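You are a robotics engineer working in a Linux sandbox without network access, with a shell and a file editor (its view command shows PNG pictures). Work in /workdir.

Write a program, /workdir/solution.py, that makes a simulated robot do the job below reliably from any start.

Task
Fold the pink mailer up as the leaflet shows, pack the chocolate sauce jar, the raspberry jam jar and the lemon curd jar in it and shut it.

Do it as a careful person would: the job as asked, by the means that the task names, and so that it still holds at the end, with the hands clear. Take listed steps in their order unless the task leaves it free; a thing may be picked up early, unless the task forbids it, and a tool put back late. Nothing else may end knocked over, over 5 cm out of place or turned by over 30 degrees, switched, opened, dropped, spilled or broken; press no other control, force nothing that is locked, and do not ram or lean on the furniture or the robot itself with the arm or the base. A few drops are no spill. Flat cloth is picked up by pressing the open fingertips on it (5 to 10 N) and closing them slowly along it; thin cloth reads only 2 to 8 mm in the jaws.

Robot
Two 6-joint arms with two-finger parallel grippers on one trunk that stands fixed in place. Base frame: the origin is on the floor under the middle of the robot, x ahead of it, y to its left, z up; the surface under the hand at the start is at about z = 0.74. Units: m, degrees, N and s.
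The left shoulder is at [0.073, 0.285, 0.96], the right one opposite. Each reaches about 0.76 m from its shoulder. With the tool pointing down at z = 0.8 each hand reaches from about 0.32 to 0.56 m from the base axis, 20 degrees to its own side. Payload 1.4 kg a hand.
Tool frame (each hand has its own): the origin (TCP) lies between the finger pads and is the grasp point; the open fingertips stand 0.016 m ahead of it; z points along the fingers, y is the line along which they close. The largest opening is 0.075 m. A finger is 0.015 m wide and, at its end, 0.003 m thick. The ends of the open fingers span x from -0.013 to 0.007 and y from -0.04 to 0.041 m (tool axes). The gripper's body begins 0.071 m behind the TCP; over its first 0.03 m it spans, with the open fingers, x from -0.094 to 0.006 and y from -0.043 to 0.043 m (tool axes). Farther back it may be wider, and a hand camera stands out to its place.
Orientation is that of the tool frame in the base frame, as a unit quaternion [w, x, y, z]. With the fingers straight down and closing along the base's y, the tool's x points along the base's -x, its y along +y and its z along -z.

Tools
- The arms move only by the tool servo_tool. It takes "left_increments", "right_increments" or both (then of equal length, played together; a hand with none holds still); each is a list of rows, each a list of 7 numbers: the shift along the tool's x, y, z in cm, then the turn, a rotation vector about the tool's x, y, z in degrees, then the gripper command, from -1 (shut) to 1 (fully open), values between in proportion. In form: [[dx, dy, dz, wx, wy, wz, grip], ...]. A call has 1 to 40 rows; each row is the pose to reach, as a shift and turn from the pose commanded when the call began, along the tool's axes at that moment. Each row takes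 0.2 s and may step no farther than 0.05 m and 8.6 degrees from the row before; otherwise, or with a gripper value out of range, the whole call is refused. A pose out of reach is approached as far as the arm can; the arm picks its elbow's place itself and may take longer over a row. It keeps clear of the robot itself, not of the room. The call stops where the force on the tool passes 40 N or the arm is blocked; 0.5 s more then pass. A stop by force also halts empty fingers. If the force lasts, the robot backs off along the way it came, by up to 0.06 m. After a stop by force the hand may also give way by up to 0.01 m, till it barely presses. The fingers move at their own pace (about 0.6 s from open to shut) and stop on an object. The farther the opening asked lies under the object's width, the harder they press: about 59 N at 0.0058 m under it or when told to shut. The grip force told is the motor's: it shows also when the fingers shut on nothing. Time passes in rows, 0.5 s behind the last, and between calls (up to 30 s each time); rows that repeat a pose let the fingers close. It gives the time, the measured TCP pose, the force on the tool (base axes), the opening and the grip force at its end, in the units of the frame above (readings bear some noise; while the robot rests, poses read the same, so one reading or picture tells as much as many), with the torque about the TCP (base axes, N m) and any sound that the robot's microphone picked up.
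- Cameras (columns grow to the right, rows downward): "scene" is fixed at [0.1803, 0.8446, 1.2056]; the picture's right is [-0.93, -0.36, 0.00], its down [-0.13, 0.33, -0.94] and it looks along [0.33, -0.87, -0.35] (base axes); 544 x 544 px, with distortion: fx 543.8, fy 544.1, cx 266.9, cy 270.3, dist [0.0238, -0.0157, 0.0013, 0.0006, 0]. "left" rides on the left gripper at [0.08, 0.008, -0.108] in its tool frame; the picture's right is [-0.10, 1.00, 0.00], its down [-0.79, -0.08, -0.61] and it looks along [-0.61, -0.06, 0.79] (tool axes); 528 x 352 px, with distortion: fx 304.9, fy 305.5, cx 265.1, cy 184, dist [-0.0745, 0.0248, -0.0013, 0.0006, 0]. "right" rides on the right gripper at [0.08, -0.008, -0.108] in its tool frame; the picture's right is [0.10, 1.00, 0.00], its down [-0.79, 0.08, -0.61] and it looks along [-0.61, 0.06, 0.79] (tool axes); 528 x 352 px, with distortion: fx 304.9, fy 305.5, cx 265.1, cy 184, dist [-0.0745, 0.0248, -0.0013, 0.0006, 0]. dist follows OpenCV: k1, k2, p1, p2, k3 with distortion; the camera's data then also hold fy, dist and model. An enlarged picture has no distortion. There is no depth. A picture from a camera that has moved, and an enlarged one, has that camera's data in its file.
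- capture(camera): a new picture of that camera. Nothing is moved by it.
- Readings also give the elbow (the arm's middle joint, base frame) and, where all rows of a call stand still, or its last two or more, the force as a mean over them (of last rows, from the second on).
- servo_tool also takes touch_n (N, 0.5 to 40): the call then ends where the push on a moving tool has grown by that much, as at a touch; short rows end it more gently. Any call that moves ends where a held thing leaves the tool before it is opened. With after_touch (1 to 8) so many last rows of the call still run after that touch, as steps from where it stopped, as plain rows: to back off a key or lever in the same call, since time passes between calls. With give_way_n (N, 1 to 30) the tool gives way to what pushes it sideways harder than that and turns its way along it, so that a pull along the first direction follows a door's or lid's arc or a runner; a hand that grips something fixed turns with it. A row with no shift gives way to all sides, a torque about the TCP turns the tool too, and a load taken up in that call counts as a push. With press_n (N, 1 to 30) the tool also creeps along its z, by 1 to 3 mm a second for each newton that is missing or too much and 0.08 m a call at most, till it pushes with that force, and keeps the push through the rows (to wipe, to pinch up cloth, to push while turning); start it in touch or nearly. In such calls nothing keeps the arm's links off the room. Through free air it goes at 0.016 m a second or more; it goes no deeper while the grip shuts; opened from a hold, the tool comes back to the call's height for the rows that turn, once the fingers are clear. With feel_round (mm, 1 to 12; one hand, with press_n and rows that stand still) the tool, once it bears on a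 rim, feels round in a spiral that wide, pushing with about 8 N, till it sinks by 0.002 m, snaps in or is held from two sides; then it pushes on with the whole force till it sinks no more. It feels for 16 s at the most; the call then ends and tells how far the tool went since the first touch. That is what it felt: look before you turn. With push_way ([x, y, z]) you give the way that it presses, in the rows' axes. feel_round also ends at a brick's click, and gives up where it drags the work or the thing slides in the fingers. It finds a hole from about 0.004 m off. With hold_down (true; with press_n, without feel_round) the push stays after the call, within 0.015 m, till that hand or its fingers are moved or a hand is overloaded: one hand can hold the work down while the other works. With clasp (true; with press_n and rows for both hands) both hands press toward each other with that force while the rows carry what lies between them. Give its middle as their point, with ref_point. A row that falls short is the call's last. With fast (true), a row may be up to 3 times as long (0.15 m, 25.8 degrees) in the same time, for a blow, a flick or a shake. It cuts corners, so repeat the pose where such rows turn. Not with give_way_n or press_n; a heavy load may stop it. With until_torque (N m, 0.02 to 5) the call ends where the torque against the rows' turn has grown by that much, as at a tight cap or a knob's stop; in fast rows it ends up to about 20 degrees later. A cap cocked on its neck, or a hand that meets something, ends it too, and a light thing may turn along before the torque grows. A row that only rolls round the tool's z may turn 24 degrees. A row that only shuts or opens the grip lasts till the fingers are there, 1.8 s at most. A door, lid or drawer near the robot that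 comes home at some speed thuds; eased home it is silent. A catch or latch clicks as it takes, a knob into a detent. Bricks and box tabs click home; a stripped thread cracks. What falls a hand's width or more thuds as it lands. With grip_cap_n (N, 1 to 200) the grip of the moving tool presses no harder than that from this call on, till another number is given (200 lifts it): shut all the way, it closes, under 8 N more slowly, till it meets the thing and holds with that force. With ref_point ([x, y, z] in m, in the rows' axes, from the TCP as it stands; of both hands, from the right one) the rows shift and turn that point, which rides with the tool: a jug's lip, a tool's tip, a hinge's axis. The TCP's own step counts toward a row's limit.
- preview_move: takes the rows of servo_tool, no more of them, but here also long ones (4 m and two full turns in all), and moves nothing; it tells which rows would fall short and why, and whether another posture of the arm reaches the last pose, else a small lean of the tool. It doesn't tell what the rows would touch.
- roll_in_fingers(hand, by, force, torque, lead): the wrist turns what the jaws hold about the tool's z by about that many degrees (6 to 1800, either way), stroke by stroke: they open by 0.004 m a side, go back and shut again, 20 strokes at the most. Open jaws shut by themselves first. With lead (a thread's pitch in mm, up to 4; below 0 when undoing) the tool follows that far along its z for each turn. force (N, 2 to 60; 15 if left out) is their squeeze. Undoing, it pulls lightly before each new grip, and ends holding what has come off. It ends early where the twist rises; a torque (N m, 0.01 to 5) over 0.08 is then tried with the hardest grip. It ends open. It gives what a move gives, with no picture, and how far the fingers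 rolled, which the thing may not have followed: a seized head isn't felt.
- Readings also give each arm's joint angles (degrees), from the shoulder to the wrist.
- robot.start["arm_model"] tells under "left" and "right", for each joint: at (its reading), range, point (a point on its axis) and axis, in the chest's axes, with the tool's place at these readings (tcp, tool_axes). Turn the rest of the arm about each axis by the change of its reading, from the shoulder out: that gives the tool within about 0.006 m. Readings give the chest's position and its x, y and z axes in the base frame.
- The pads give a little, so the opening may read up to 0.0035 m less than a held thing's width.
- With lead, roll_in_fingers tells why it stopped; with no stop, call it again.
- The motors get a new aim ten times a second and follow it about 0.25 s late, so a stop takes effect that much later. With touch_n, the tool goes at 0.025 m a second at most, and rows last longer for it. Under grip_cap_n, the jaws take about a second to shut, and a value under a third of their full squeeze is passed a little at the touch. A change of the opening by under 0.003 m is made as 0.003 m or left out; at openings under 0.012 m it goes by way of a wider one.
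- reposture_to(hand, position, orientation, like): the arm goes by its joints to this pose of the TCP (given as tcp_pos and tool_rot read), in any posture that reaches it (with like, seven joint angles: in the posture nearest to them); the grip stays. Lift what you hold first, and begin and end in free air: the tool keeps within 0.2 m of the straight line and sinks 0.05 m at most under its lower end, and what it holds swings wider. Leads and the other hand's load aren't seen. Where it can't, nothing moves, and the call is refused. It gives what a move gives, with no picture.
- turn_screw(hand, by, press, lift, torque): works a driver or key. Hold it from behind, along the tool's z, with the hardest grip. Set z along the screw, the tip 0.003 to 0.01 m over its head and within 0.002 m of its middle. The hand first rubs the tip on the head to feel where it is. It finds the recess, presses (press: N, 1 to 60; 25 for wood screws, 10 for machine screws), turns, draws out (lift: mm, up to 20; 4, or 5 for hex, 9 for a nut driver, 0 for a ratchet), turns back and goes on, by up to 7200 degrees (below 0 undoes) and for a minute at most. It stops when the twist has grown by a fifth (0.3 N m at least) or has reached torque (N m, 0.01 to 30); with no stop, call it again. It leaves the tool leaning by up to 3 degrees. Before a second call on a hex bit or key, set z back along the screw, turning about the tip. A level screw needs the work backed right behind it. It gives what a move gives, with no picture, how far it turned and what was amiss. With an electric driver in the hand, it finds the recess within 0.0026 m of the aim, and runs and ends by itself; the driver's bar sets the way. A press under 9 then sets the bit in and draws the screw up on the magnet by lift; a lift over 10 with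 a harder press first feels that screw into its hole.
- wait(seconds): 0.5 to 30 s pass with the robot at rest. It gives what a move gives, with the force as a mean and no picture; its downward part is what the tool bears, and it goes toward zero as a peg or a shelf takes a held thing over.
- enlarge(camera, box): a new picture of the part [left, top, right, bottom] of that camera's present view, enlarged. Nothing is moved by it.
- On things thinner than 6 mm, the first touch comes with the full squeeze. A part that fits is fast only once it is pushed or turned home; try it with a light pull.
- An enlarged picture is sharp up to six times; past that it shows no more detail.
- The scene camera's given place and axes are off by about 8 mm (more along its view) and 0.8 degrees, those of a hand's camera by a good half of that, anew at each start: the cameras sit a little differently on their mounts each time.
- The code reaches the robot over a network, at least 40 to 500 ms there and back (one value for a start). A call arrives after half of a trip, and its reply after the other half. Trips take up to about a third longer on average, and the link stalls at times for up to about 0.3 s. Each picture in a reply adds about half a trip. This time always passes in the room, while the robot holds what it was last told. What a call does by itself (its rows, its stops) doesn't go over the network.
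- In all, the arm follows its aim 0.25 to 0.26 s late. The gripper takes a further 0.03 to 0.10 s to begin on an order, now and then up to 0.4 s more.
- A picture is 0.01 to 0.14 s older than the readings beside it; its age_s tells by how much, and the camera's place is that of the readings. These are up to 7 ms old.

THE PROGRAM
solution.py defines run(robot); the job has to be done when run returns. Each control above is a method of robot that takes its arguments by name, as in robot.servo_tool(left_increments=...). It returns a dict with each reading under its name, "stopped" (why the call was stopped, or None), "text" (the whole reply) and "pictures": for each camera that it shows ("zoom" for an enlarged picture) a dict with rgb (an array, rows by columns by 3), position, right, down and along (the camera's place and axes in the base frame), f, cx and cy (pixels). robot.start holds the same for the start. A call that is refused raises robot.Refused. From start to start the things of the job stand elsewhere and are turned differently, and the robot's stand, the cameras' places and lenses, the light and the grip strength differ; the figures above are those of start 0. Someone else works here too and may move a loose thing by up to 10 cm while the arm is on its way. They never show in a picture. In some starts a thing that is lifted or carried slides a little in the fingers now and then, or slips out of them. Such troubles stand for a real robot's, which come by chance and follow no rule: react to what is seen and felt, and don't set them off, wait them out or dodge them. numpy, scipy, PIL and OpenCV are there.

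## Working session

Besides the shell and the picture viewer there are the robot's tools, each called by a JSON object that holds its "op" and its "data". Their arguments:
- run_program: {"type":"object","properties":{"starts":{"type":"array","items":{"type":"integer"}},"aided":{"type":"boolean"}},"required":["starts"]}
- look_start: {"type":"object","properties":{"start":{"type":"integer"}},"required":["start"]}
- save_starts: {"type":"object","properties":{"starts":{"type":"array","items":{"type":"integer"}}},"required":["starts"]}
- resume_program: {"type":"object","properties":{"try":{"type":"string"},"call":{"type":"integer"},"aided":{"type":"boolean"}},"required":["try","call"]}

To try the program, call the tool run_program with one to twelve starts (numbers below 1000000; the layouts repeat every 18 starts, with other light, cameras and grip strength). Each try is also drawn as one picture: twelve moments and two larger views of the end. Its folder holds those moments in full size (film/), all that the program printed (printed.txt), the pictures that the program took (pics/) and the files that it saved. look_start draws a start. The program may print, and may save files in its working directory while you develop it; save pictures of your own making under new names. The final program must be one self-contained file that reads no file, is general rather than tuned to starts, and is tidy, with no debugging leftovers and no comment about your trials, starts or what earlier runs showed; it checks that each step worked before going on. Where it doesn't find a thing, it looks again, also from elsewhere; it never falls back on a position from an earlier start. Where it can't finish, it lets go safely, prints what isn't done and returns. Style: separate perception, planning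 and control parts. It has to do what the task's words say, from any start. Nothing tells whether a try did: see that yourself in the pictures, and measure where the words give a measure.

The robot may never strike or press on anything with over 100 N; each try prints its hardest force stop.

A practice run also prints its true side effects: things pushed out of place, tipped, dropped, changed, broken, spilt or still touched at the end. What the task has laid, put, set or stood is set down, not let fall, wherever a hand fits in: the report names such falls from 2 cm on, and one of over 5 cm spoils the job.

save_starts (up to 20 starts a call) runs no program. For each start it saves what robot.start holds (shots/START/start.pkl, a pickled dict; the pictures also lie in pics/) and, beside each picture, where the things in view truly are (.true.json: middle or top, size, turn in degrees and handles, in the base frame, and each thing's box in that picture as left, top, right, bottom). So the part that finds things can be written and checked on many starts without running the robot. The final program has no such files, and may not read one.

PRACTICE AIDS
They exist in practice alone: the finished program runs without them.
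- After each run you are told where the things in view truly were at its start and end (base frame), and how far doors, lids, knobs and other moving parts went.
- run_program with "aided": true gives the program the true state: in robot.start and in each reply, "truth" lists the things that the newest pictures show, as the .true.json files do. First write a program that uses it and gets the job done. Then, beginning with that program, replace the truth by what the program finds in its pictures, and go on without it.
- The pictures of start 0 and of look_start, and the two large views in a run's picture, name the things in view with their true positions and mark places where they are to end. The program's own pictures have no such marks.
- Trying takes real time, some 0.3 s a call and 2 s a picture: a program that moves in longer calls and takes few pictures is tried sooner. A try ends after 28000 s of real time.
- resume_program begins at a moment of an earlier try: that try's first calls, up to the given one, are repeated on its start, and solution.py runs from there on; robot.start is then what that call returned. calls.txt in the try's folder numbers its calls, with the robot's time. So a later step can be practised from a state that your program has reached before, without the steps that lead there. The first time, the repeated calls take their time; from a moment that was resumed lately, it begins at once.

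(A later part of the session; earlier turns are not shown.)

```bash
cd /workdir && ls -la . dev && cat solution.py
```

```text
.:
total 44
drwxr-xr-x  8 agent agent 4096 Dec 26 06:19 .
drwxr-xr-x 22 root  root  4096 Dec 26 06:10 ..
drwxr-xr-x  3 agent agent 4096 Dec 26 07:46 dev
drwxr-xr-x  2 agent agent 4096 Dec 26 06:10 pics
drwxr-xr-x 30 agent agent 4096 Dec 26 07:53 runs
drwxr-xr-x 20 agent agent 4096 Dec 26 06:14 shots
-rw-r--r--  1 agent agent  567 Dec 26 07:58 solution.py
drwxr-xr-x  3 agent agent 4096 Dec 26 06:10 start0
drwxr-xr-x  2 agent agent 4096 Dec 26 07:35 w

dev:
total 112
drwxr-xr-x 3 agent agent  4096 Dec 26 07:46 .
drwxr-xr-x 8 agent agent  4096 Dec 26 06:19 ..
drwxr-xr-x 2 agent agent  4096 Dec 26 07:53 __pycache__
-rw-r--r-- 1 agent agent  3072 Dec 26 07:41 coll.py
-rw-r--r-- 1 agent agent  4651 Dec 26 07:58 harness.py
-rw-r--r-- 1 agent agent  2369 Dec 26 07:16 kin.py
-rwxr-xr-x 1 agent agent   251 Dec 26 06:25 last.sh
-rw-r--r-- 1 agent agent  6768 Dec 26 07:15 lib0.py
-rw-r--r-- 1 agent agent  3069 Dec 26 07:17 lib1.py
-rw-r--r-- 1 agent agent   569 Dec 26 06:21 mont.py
-rw-r--r-- 1 agent agent 14265 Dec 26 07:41 s1_geom.py
-rw-r--r-- 1 agent agent 14060 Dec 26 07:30 s2_see.py
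-rw-r--r-- 1 agent agent  6975 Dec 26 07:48 s3_ctl.py
-rw-r--r-- 1 agent agent 11025 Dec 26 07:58 s4_job.py
-rw-r--r-- 1 agent agent  9108 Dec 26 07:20 see.py
import sys; sys.path.insert(0,'/workdir/dev')
from harness import *
def run(robot):
    job=begin(robot,'024_start9',78,True)
    job.start_back(); job.observe(LEFT,{'back':5}); checkpoint(job,'back started')
    job.start_front(); job.observe(LEFT,{'front':10}); checkpoint(job,'front started')
    job.press_front(155); job.observe(LEFT,{'front':6,'back':3}); checkpoint(job,'front pressed')
    job.hold(RIGHT,(-200,0),0,30,0,70,20); 
    job.raise_back(150); job.withdraw(RIGHT,110); job.observe(LEFT,{'front':3,'back':8,'lid':3}); checkpoint(job,'back pressed')
```

```bash
cd /workdir && cat dev/s1_geom.py
```

```text
"""Fold a roll-end mailer, pack three jars in it and shut it.

Lengths are in mm and angles in degrees. The mailer's frame lies on the table under the middle of its
base: X to its right, Y toward its lid, Z up. Strokes are written for the left side (side = -1) and
mirrored for the right one (side = +1).
"""
import cv2
import numpy as np
from scipy.optimize import least_squares
from scipy.spatial.transform import Rotation

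# ----------------------------------------------------------------------------------------------
# Geometry
# ----------------------------------------------------------------------------------------------
UP = np.array([0., 0., 1.])
LEFT, RIGHT = -1, 1
TABLE = 740.0


def turn(vector):
    return Rotation.from_rotvec(np.array(vector, float), degrees=True).as_matrix()


def turn_of(matrix):
    return Rotation.from_matrix(matrix).as_rotvec(degrees=True)


def frame(rotation=np.eye(3), position=(0, 0, 0)):
    pose = np.eye(4)
    pose[:3, :3], pose[:3, 3] = rotation, position
    return pose


def inverse(pose):
    return frame(pose[:3, :3].T, -pose[:3, :3].T @ pose[:3, 3])


def apply(pose, points):
    return np.asarray(points, float) @ pose[:3, :3].T + pose[:3, 3]


def nudge(pose, x):
    """The pose shifted by x[:3] and turned by x[3:6] in its own axes."""
    return pose @ frame(turn(x[3:6]), x[:3])


def difference(a, b):
    d = inverse(a) @ b
    return np.r_[d[:3, 3], turn_of(d[:3, :3])]


def between(a, b, share):
    return nudge(a, difference(a, b) * share)


def shifted(pose, shift):
    return frame(pose[:3, :3], pose[:3, 3] + shift)


def on_table(x, y, yaw):
    return frame(turn(UP * yaw), (x, y, TABLE))


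def polar(angle):
    return np.array([np.cos(np.radians(angle)), np.sin(np.radians(angle))])


def norm(v):
    return np.linalg.norm(v, axis=-1)


# ----------------------------------------------------------------------------------------------
# Model of the arms
# ----------------------------------------------------------------------------------------------
UPPER_ARM, FOREARM, ELBOW_KINK, WRIST, HAND, FINGER_OFFSET = 264.1, 252.1, np.radians(13.74), 74.0, 166.3, 44.0
JOINT_LOW = np.array([-148, -88, 2, -88, 2, -118.])
JOINT_HIGH = np.array([148, 118, 175, 88, 178, 118.])
STIFFNESS = np.radians([80, 80, 80, 10, 10, 10.])       # N m per degree of the servos
FLEX = np.array([.04, .04, .04, .9, .9, .9])             # degrees per N m that the motors do not see
OPENING = 75.0
TIP = np.array([0, 0, 16.])
FINGER = np.array([(5, 0, 16), (5, 2.4, 16), (-4, 0, 16), (-4, 2.4, 16), (5, 7, -11), (5, 22.4, -48), (5, 22.4, -71),
                   (5, 2.5, -71), (-15, 0, 4), (-45, 1.5, -27), (-94, 2.5, -57), (-94, 20, -57), (-94, 20, -71)])
FINGER_EDGES = np.concatenate([np.linspace(a, b, 28) for a, b in (
    ((5, 0, 16), (5, 0, -38)), ((5, 2.4, 16), (5, 7, -11)), ((5, 7, -11), (5, 18, -38)),
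    ((-4, 0, 16), (-45, 1.5, -27)), ((-4, 2.4, 16), (-45, 9, -27)))])
FINGER_SILHOUETTE = [[(5, 59.86, -48), (5, 44.54, -11.43), (4.75, 39.88, 16), (4, 37.5, 16)],
                     [(-4, 37.5, 18.5), (-15, 36.86, 4.14), (-45, 39.04, -27)]]


def arm_base(side):
    return np.array([60.2, -300. * side, 960.])


def joints_for(side, pose):
    """Joint angles that put the tool at the pose, and the reach that is left over."""
    x, z = pose[:3, 0], pose[:3, 2]
    wrist = pose[:3, 3] - HAND * z - FINGER_OFFSET * x - arm_base(side)
    azimuth = np.arctan2(wrist[1], wrist[0])
    out = np.array([np.cos(azimuth), np.sin(azimuth), 0])
    pitch = np.arctan2(z @ out, z[2]) % (2 * np.pi)
    a, b = wrist @ out - 20 - WRIST * np.sin(pitch), wrist[2] - WRIST * np.cos(pitch)
    bend = np.arccos(np.clip((a * a + b * b - UPPER_ARM ** 2 - FOREARM ** 2) / (2 * UPPER_ARM * FOREARM), -1, 1))
    shoulder = np.arctan2(a, b) - np.arctan2(FOREARM * np.sin(bend), UPPER_ARM + FOREARM * np.cos(bend))
    elbow = bend + ELBOW_KINK
    x0 = np.cos(pitch) * out - np.sin(pitch) * UP
    swing = np.arccos(np.clip(z[0] * out[1] - z[1] * out[0], -1, 1))
    roll = np.arctan2(np.cross(x, x0) @ z, x0 @ x)
    angles = np.degrees([-azimuth, shoulder, elbow, pitch - shoulder - elbow, swing, roll])
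    return angles, UPPER_ARM + FOREARM - np.hypot(a, b)


def arm_chain(side, angles):
    """Tool pose, and a point and the direction of each joint's axis."""
    a, b, c, d, e, f = np.radians(angles)
    out, across = np.array([np.cos(a), -np.sin(a), 0]), np.array([np.sin(a), np.cos(a), 0])

    def way(pitch):
        return np.sin(pitch) * out + np.cos(pitch) * UP
    links = [arm_base(side), 20 * out, UPPER_ARM * way(b), FOREARM * way(b + c - ELBOW_KINK), WRIST * way(b + c + d), np.zeros(3)]
    points = np.cumsum(links, axis=0)
    x0, z = way(b + c + d + np.pi / 2), np.sin(e) * way(b + c + d) - np.cos(e) * across
    x = np.cos(f) * x0 + np.sin(f) * np.cross(x0, z)
    pose = frame(np.c_[x, np.cross(z, x), z], points[5] + HAND * z + FINGER_OFFSET * x)
    return pose, points, np.array([-UP, across, across, across, -x0, -z])


def joint_torques(points, axes, at, force):
    return (axes * np.cross((at - points) / 1000, force)).sum(1)


def gravity_torques(side, angles):
    pose, p, axes = arm_chain(side, angles)
    masses = [(1.3, (p[1] + p[2]) / 2), (1.0, (p[2] + p[3]) / 2), (.45, (p[3] + p[4]) / 2),
              (.35, p[4] + 20 * pose[:3, 2]), (.65, p[4] + pose[:3, :3] @ (10, 0, 75))]
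    return sum(joint_torques(p, axes, at, -9.81 * mass * UP) * (np.arange(6) <= k + 1) for k, (mass, at) in enumerate(masses))


def comfort(side, pose):
    """How far the pose keeps from the arm's limits; below 0 it is out of reach."""
    angles, slack = joints_for(side, pose)
    return min(slack / 3, (angles - JOINT_LOW).min(), (JOINT_HIGH - angles).min())


def hand_rotation(head, pitch=0, roll=0):
    """head: where the hand's camera looks, from X; pitch points the fingers that way, roll to the left of it."""
    return turn(UP * head) @ turn((roll, 0, 0)) @ turn((0, -pitch, 0)) @ np.diag([-1., 1, -1])


class Goal:
    """A true tool pose, an opening (None: as it is) and a force that the tool's point `at` is to exert there."""

    def __init__(self, pose, jaw=None, force=(0, 0, 0), at=TIP):
        self.pose, self.jaw, self.force, self.at = pose, jaw, np.array(force, float), np.array(at, float)


def finger_tip(which, opening):
    return np.array([0, which * opening / 2, 16])


# ----------------------------------------------------------------------------------------------
# Model of the mailer
# ----------------------------------------------------------------------------------------------
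CARD = 3.0


def blank_panels():
    """name -> (parent, hinge point, hinge direction, cut lines, outline), all in the flat blank."""
    def mirrored(points):
        return [(-x, y) for x, y in points]

    def flipped(points):
        return [(x, -y) for x, y in points]

    def strip(x, y0, y1):
        return [(x, y0), (x, y1), (-x, y1), (-x, y0)]
    notch = [(11 * c, -119.3 + 11 * s) for c, s in polar(np.linspace(0, 180, 7)).T]
    lip = [(100, -119.3), *notch, (-100, -119.3)]
    tuck = [(86.6, 229.3), (86.7, 262), (85, 269.6), (80.5, 276.5), (73.2, 281.5), (65.5, 283.2)]
    tuck += mirrored(tuck)[::-1]
    slot = [(93.9, 17.5), (93.9, 41.5), (99, 41.5), (99, 17.5), (93.9, 17.5)]
    slots = [slot, mirrored(slot), flipped(slot), flipped(mirrored(slot))]
    ear = [(100, -116.5), (126, -115), (151.3, -101), (151.3, -63.2), (147.7, -59.6), (100, -59.6)]
    outer = [(103.3, 56.2), (108.5, 57.6), (166.3, 57.6)]
    top = [(166.3, 53.6), (173, 53.3)]
    inner = [(173, 53.3), (233, 50.4), (233, 40.8), (236, 38.3), (236, 20.6), (233, 18.4)]
    inner += flipped(inner)[::-1]
    wing = [(92.1, 121.7), (100.5, 122.7), (108.6, 126.1), (118.2, 132.8), (128, 142.7), (138.6, 157), (145, 167.2),
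            (145, 201.8), (92.1, 221)]
    panels = {'base': (None, (0, 0), (1, 0), slots, strip(103.3, -56.5, 56.5)),
              'front': ('base', (0, -56.5), (-1, 0), [lip], [(100, -56.5), *lip, (-100, -56.5)]),
              'back': ('base', (0, 56.5), (1, 0), [], strip(100, 56.5, 119.4)),
              'lid': ('back', (0, 119.4), (1, 0), [], strip(92.1, 119.4, 229.3)),
              'tuck': ('lid', (0, 229.3), (1, 0), [tuck], tuck)}
    for side in (LEFT, RIGHT):
        sided = mirrored if side == LEFT else list
        for name, parent, x, cuts, outline in (
                ('front ear', 'front', 100, [ear], ear),
                ('back ear', 'back', 100, [flipped(ear)], flipped(ear)),
                ('outer wall', 'base', 103.3, [outer, flipped(outer)], outer + flipped(outer)[::-1]),
                ('wall top', part(side, 'outer wall'), 166.3, [top, flipped(top)], top + flipped(top)[::-1]),
                ('inner wall', part(side, 'wall top'), 173, [inner], inner),
                ('wing', 'lid', 92.1, [wing], wing)):
            panels[part(side, name)] = (parent, (side * x, 0), (0, -side), [sided(c) for c in cuts], sided(outline))
    return panels


def part(side, name=''):
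    return ('left ' if side == LEFT else 'right ') + name


PANELS = blank_panels()
NAMES = list(PANELS)
MAP_ORIGIN = np.array([250, 130])


def panel_map():
    """Half-millimetre raster of the flat blank that holds each panel's number."""
    numbers = np.full((860, 1000), -1, np.int32)
    shapes = [(PANELS[name][4], k) for k, name in enumerate(NAMES)] + [(slot, -1) for slot in PANELS['base'][3]]
    for outline, number in shapes:
        cv2.fillPoly(numbers, [np.round((np.array(outline) + MAP_ORIGIN) * 2).astype(np.int32)], number)
    return numbers


PANEL_MAP = panel_map()


def panel_at(xy):
    cell = np.clip(np.round((xy + MAP_ORIGIN) * 2).astype(int), 0, np.array(PANEL_MAP.shape[::-1]) - 1)
    return PANEL_MAP[cell[..., 1], cell[..., 0]]


def rim_samples():
    """Points along all cut edges: panel number, place, direction of the edge, outward direction."""
    rows = []
    for number, name in enumerate(NAMES):
        for cut in PANELS[name][3]:
            for a, b in zip(np.array(cut[:-1], float), np.array(cut[1:], float)):
                length = norm(b - a)
                along = (b - a) / length
                out = np.array([along[1], -along[0]])
                if panel_at((a + b) / 2 + 1.2 * out) == number:
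                    out = -out
                count = round(length / 3) if length > 4 else 0
                rows += [(number, *(a + (b - a) * (k + .5) / count), 0, *along, 0, *out, 0) for k in range(count)]
    rows = np.array(rows)
    return rows[:, 0].astype(int), rows[:, 1:4], rows[:, 4:7], rows[:, 7:10]


def face_samples(step):
    grid = np.stack(np.meshgrid(np.arange(-240, 241, step), np.arange(-115, 290, step), [0.]), -1).reshape(-1, 3)
    numbers = panel_at(grid[:, :2])
    return numbers[numbers >= 0], grid[numbers >= 0]


RIM_PANEL, RIM_POINT, RIM_ALONG, RIM_OUT = rim_samples()
FACE_PANEL, FACE_POINT = face_samples(12)


def panel_frames(angles):
    """For each panel, the pose that takes it from the flat blank to its place in the mailer's frame."""
    frames = {'base': frame(position=UP * CARD / 2)}
    for name in NAMES[1:]:
        parent, point, axis = PANELS[name][:3]
        rotation, point = turn(np.array([*axis, 0.]) * angles.get(name, 0.)), np.array([*point, 0.])
        frames[name] = frames[parent] @ frame(rotation, point - rotation @ point)
    return np.array([frames[name] for name in NAMES])


def placed(frames, numbers, points):
    return np.einsum('nij,nj->ni', frames[numbers, :3, :3], points) + frames[numbers, :3, 3]


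def in_sight(frames, eye, points, numbers):
    """Which points are not hidden from the eye by a panel other than their own."""
    eyes = np.einsum('pji,pj->pi', frames[:, :3, :3], eye - frames[:, :3, 3])[:, None]
    local = np.einsum('pji,pnj->pni', frames[:, :3, :3], points[None] - frames[:, None, :3, 3])
    crosses = local[..., 2] * eyes[..., 2] < 0
    share = eyes[..., 2] / np.where(crosses, eyes[..., 2] - local[..., 2], 1)
    hit = panel_at(eyes[..., :2] + (local[..., :2] - eyes[..., :2]) * share[..., None])
    each = np.arange(len(frames))[:, None]
    return ~(crosses & (hit == each) & (each != numbers)).any(0)


class Mailer:
    """What is believed about the mailer: where it lies and how far each crease is folded."""

    def __init__(self, place, angles=()):
        self.place = np.array(place, float)
        self.angles = dict(dict.fromkeys(NAMES[1:], 0.), **dict(angles))

    @property
    def pose(self):
        return on_table(*self.place)

    def but(self, angles):
        return Mailer(self.place, {**self.angles, **angles})

    def point(self, name, flat):
        """Where a point of a panel is in the mailer's frame."""
        return apply(panel_frames(self.angles)[NAMES.index(name)], flat)

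    def hand(self, side, point, head, pitch=0, roll=0, at=TIP):
        """Tool pose that puts the tool's point `at` on a point, all as written for the left side."""
        if side == RIGHT:
            point, head, roll, at = np.multiply(point, (-1, 1, 1)), 180 - head, -roll, np.multiply(at, (1, -1, 1))
        rotation = hand_rotation(head, pitch, roll)
        return self.pose @ frame(rotation, point - rotation @ at)

    def against(self, side, name, flat, head, pitch=0, roll=0, force=0, jaw=0, at=TIP):
        """Goal at which the fingers, with their point `at` by a panel's point, bear on its outer face."""
        number = NAMES.index(part(side, name) if part(side, name) in NAMES else name)
        panel = self.pose @ panel_frames(self.angles)[number]
        pose = self.hand(side, self.local(side, apply(panel, (-side * flat[0], flat[1], 0))), head, pitch, roll, at)
        fingers = np.concatenate([(FINGER_EDGES + (0, jaw / 2, 0)) * (1, which, 1) for which in (1, -1) if which * at[1] * side <= 0])
        points = apply(inverse(panel) @ pose, fingers)
        depth = points[panel_at(points[:, :2]) == number, 2].max(initial=0) + CARD / 2
        return Goal(shifted(pose, -depth * panel[:3, 2]), jaw, force * panel[:3, 2], np.multiply(at, (1, -side, 1)))

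    def vector(self, side, vector):
        return self.pose[:3, :3] @ np.multiply(vector, (-side, 1, 1))

    def local(self, side, point):
        return apply(inverse(self.pose), point) * (-side, 1, 1)
```

```bash
cd /workdir && cat dev/s3_ctl.py
```

```text
from s2_see import *

# ----------------------------------------------------------------------------------------------
# Control
# ----------------------------------------------------------------------------------------------
TRIM_LIMIT = np.array([3, 3, 3, 8, 8, 8.])


class Trouble(Exception):
    """A step did not go as it should."""


def as_goals(path):
    return [goal if isinstance(goal, Goal) else Goal(goal) for goal in (path if isinstance(path, list) else [path])]


class Arm:
    """One soft arm: turns true poses and forces into commands, and readings into true poses."""

    def __init__(self, side, start):
        self.side, self.name = side, part(side).strip()
        self.offset, self.trim = np.zeros(6), np.zeros(6)
        self.read(start)
        self.command, self.jaw, self.goal = self.reading, OPENING, Goal(self.reading)
        self.mount = self.nominal_mount = inverse(self.reading) @ camera_pose(start['pictures'][self.name])

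    def read(self, reply):
        w, x, y, z = reply[self.name + '_tool_rot']
        self.reading = frame(Rotation.from_quat([x, y, z, w]).as_matrix(), np.array(reply[self.name + '_tcp_pos']) * 1000)
        self.opening = reply[self.name + '_gripper_width'] * 1000
        self.load = np.array(reply[self.name + '_contact_force'])
        self.moment = np.array(reply[self.name + '_moment'])

    @property
    def angles(self):
        read, asked = joints_for(self.side, self.reading)[0], joints_for(self.side, self.command)[0]
        return read + self.offset + FLEX * (gravity_torques(self.side, read) - STIFFNESS * (asked - read))

    @property
    def pose(self):
        return arm_chain(self.side, self.angles)[0]

    def miss(self, at=TIP):
        """From the tool's point to where the goal wants it."""
        return apply(self.goal.pose, at) - apply(self.pose, at)

    def aim(self, goal):
        angles = joints_for(self.side, goal.pose)[0]
        torque = joint_torques(*arm_chain(self.side, angles)[1:], apply(goal.pose, goal.at), goal.force)
        sag = FLEX * (gravity_torques(self.side, angles) - torque)
        return arm_chain(self.side, np.clip(angles - self.offset - sag + torque / STIFFNESS + self.trim, JOINT_LOW, JOINT_HIGH))[0]

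    def learn(self, gain=1.):
        """Integral action: lean further toward the goal by what is still missing."""
        missing = joints_for(self.side, self.goal.pose)[0] - self.angles
        self.trim = np.clip(self.trim + gain * missing, -TRIM_LIMIT, TRIM_LIMIT)


class Rig:
    """Both arms and their cameras."""

    def __init__(self, robot):
        self.robot = robot
        self.arms = {side: Arm(side, robot.start) for side in (LEFT, RIGHT)}

    def move(self, paths, step=30, swing=7, hold=0, **options):
        """Take each hand through its goals, together, in rows of `step` mm and `swing` degrees."""
        paths = {side: as_goals(path) for side, path in paths.items()}
        rows = {side: [(self.arms[side].command, self.arms[side].jaw)] for side in paths}
        for k in range(max(map(len, paths.values()))):
            goals = {side: path[min(k, len(path) - 1)] for side, path in paths.items()}
            legs = {side: (rows[side][-1], self.arms[side].aim(goal)) for side, goal in goals.items()}
            spans = np.array([difference(begin, end) for (begin, _), end in legs.values()])
            count = int(np.ceil(max(norm(spans[:, :3]).max() / step, norm(spans[:, 3:]).max() / swing, .5)))
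            for side, ((begin, jaw), end) in legs.items():
                rows[side] += [(between(begin, end, (i + 1) / count), jaw if goals[side].jaw is None else goals[side].jaw)
                               for i in range(count)]
                self.arms[side].goal = goals[side]
        rows = {side: r[1:] + r[-1:] * hold for side, r in rows.items()}
        for k in range(0, max(map(len, rows.values())), 40):
            self.play({side: r[k:k + 40] for side, r in rows.items()}, options)

    def play(self, rows, options):
        increments = {self.arms[side].name + '_increments':
                      [[*map(float, difference(self.arms[side].command, pose) / (10, 10, 10, 1, 1, 1)),
                        float(np.clip(2 * jaw / OPENING - 1, -1, 1))] for pose, jaw in r] for side, r in rows.items()}
        reply = self.robot.servo_tool(**increments, **options)
        whole = not reply['stopped']
        for side, arm in self.arms.items():
            arm.read(reply)
            if side in rows:
                arm.command, arm.jaw = rows[side][-1]
            short = side in rows and any(line.startswith(arm.name + ' hand out of reach') and f'row {len(rows[side])}:' in line
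                                         for line in reply['text'].splitlines())
            if short or (reply['stopped'] and (side in rows or 'force' in reply['stopped'])):
                arm.command, whole = arm.reading, False
        if not whole:
            raise Trouble(reply['stopped'] or 'a pose was out of reach')

    def settle(self, sides, within=1.2, tries=3):
        """Work off what the joints' friction left of the way to the goals."""
        for _ in range(tries):
            late = [side for side in sides if norm(self.arms[side].miss()) > within]
            if not late:
                break
            for side in late:
                self.arms[side].learn(.9)
            self.move({side: self.arms[side].goal for side in late}, hold=1)

    def reach(self, paths, within=1.2, **options):
        for side in paths:
            self.arms[side].trim = np.zeros(6)
        self.move(paths, hold=1, **options)
        self.settle(list(paths), within)

    def follow(self, side, goals, gain=.7, **options):
        """Go through goals one by one against a load, leaning into it as far as it takes."""
        for goal in as_goals(goals):
            self.arms[side].learn(gain)
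            self.move({side: goal}, **options)

    def grip(self, side, jaw, squeeze=200):
        goal = self.arms[side].goal
        self.move({side: Goal(goal.pose, jaw, goal.force, goal.at)}, grip_cap_n=squeeze)

    def travel(self, paths, height=0):
        """Go by the joints to each path's first goal, no lower on the way than `height` over the table, and on."""
        routes = {}
        for side, path in paths.items():
            arm, goals = self.arms[side], as_goals(path)
            arm.trim = np.zeros(6)
            way = [arm_chain(side, q)[0] for q in np.linspace(arm.angles, joints_for(side, goals[0].pose)[0], 7)]
            way = [shifted(pose, UP * max(0, TABLE + height - apply(pose, TIP)[2])) for pose in way]
            routes[side] = [Goal(way[0])] * bool(height) + [Goal(pose, goals[0].jaw) for pose in way[1:]] + goals
        self.move(routes, step=45, swing=8)

    def look(self, side):
        arm = self.arms[side]
        picture = self.robot.capture(camera=arm.name)['pictures'][arm.name]
        return View(picture, arm.pose @ arm.mount, arm.mount, arm.opening)
```

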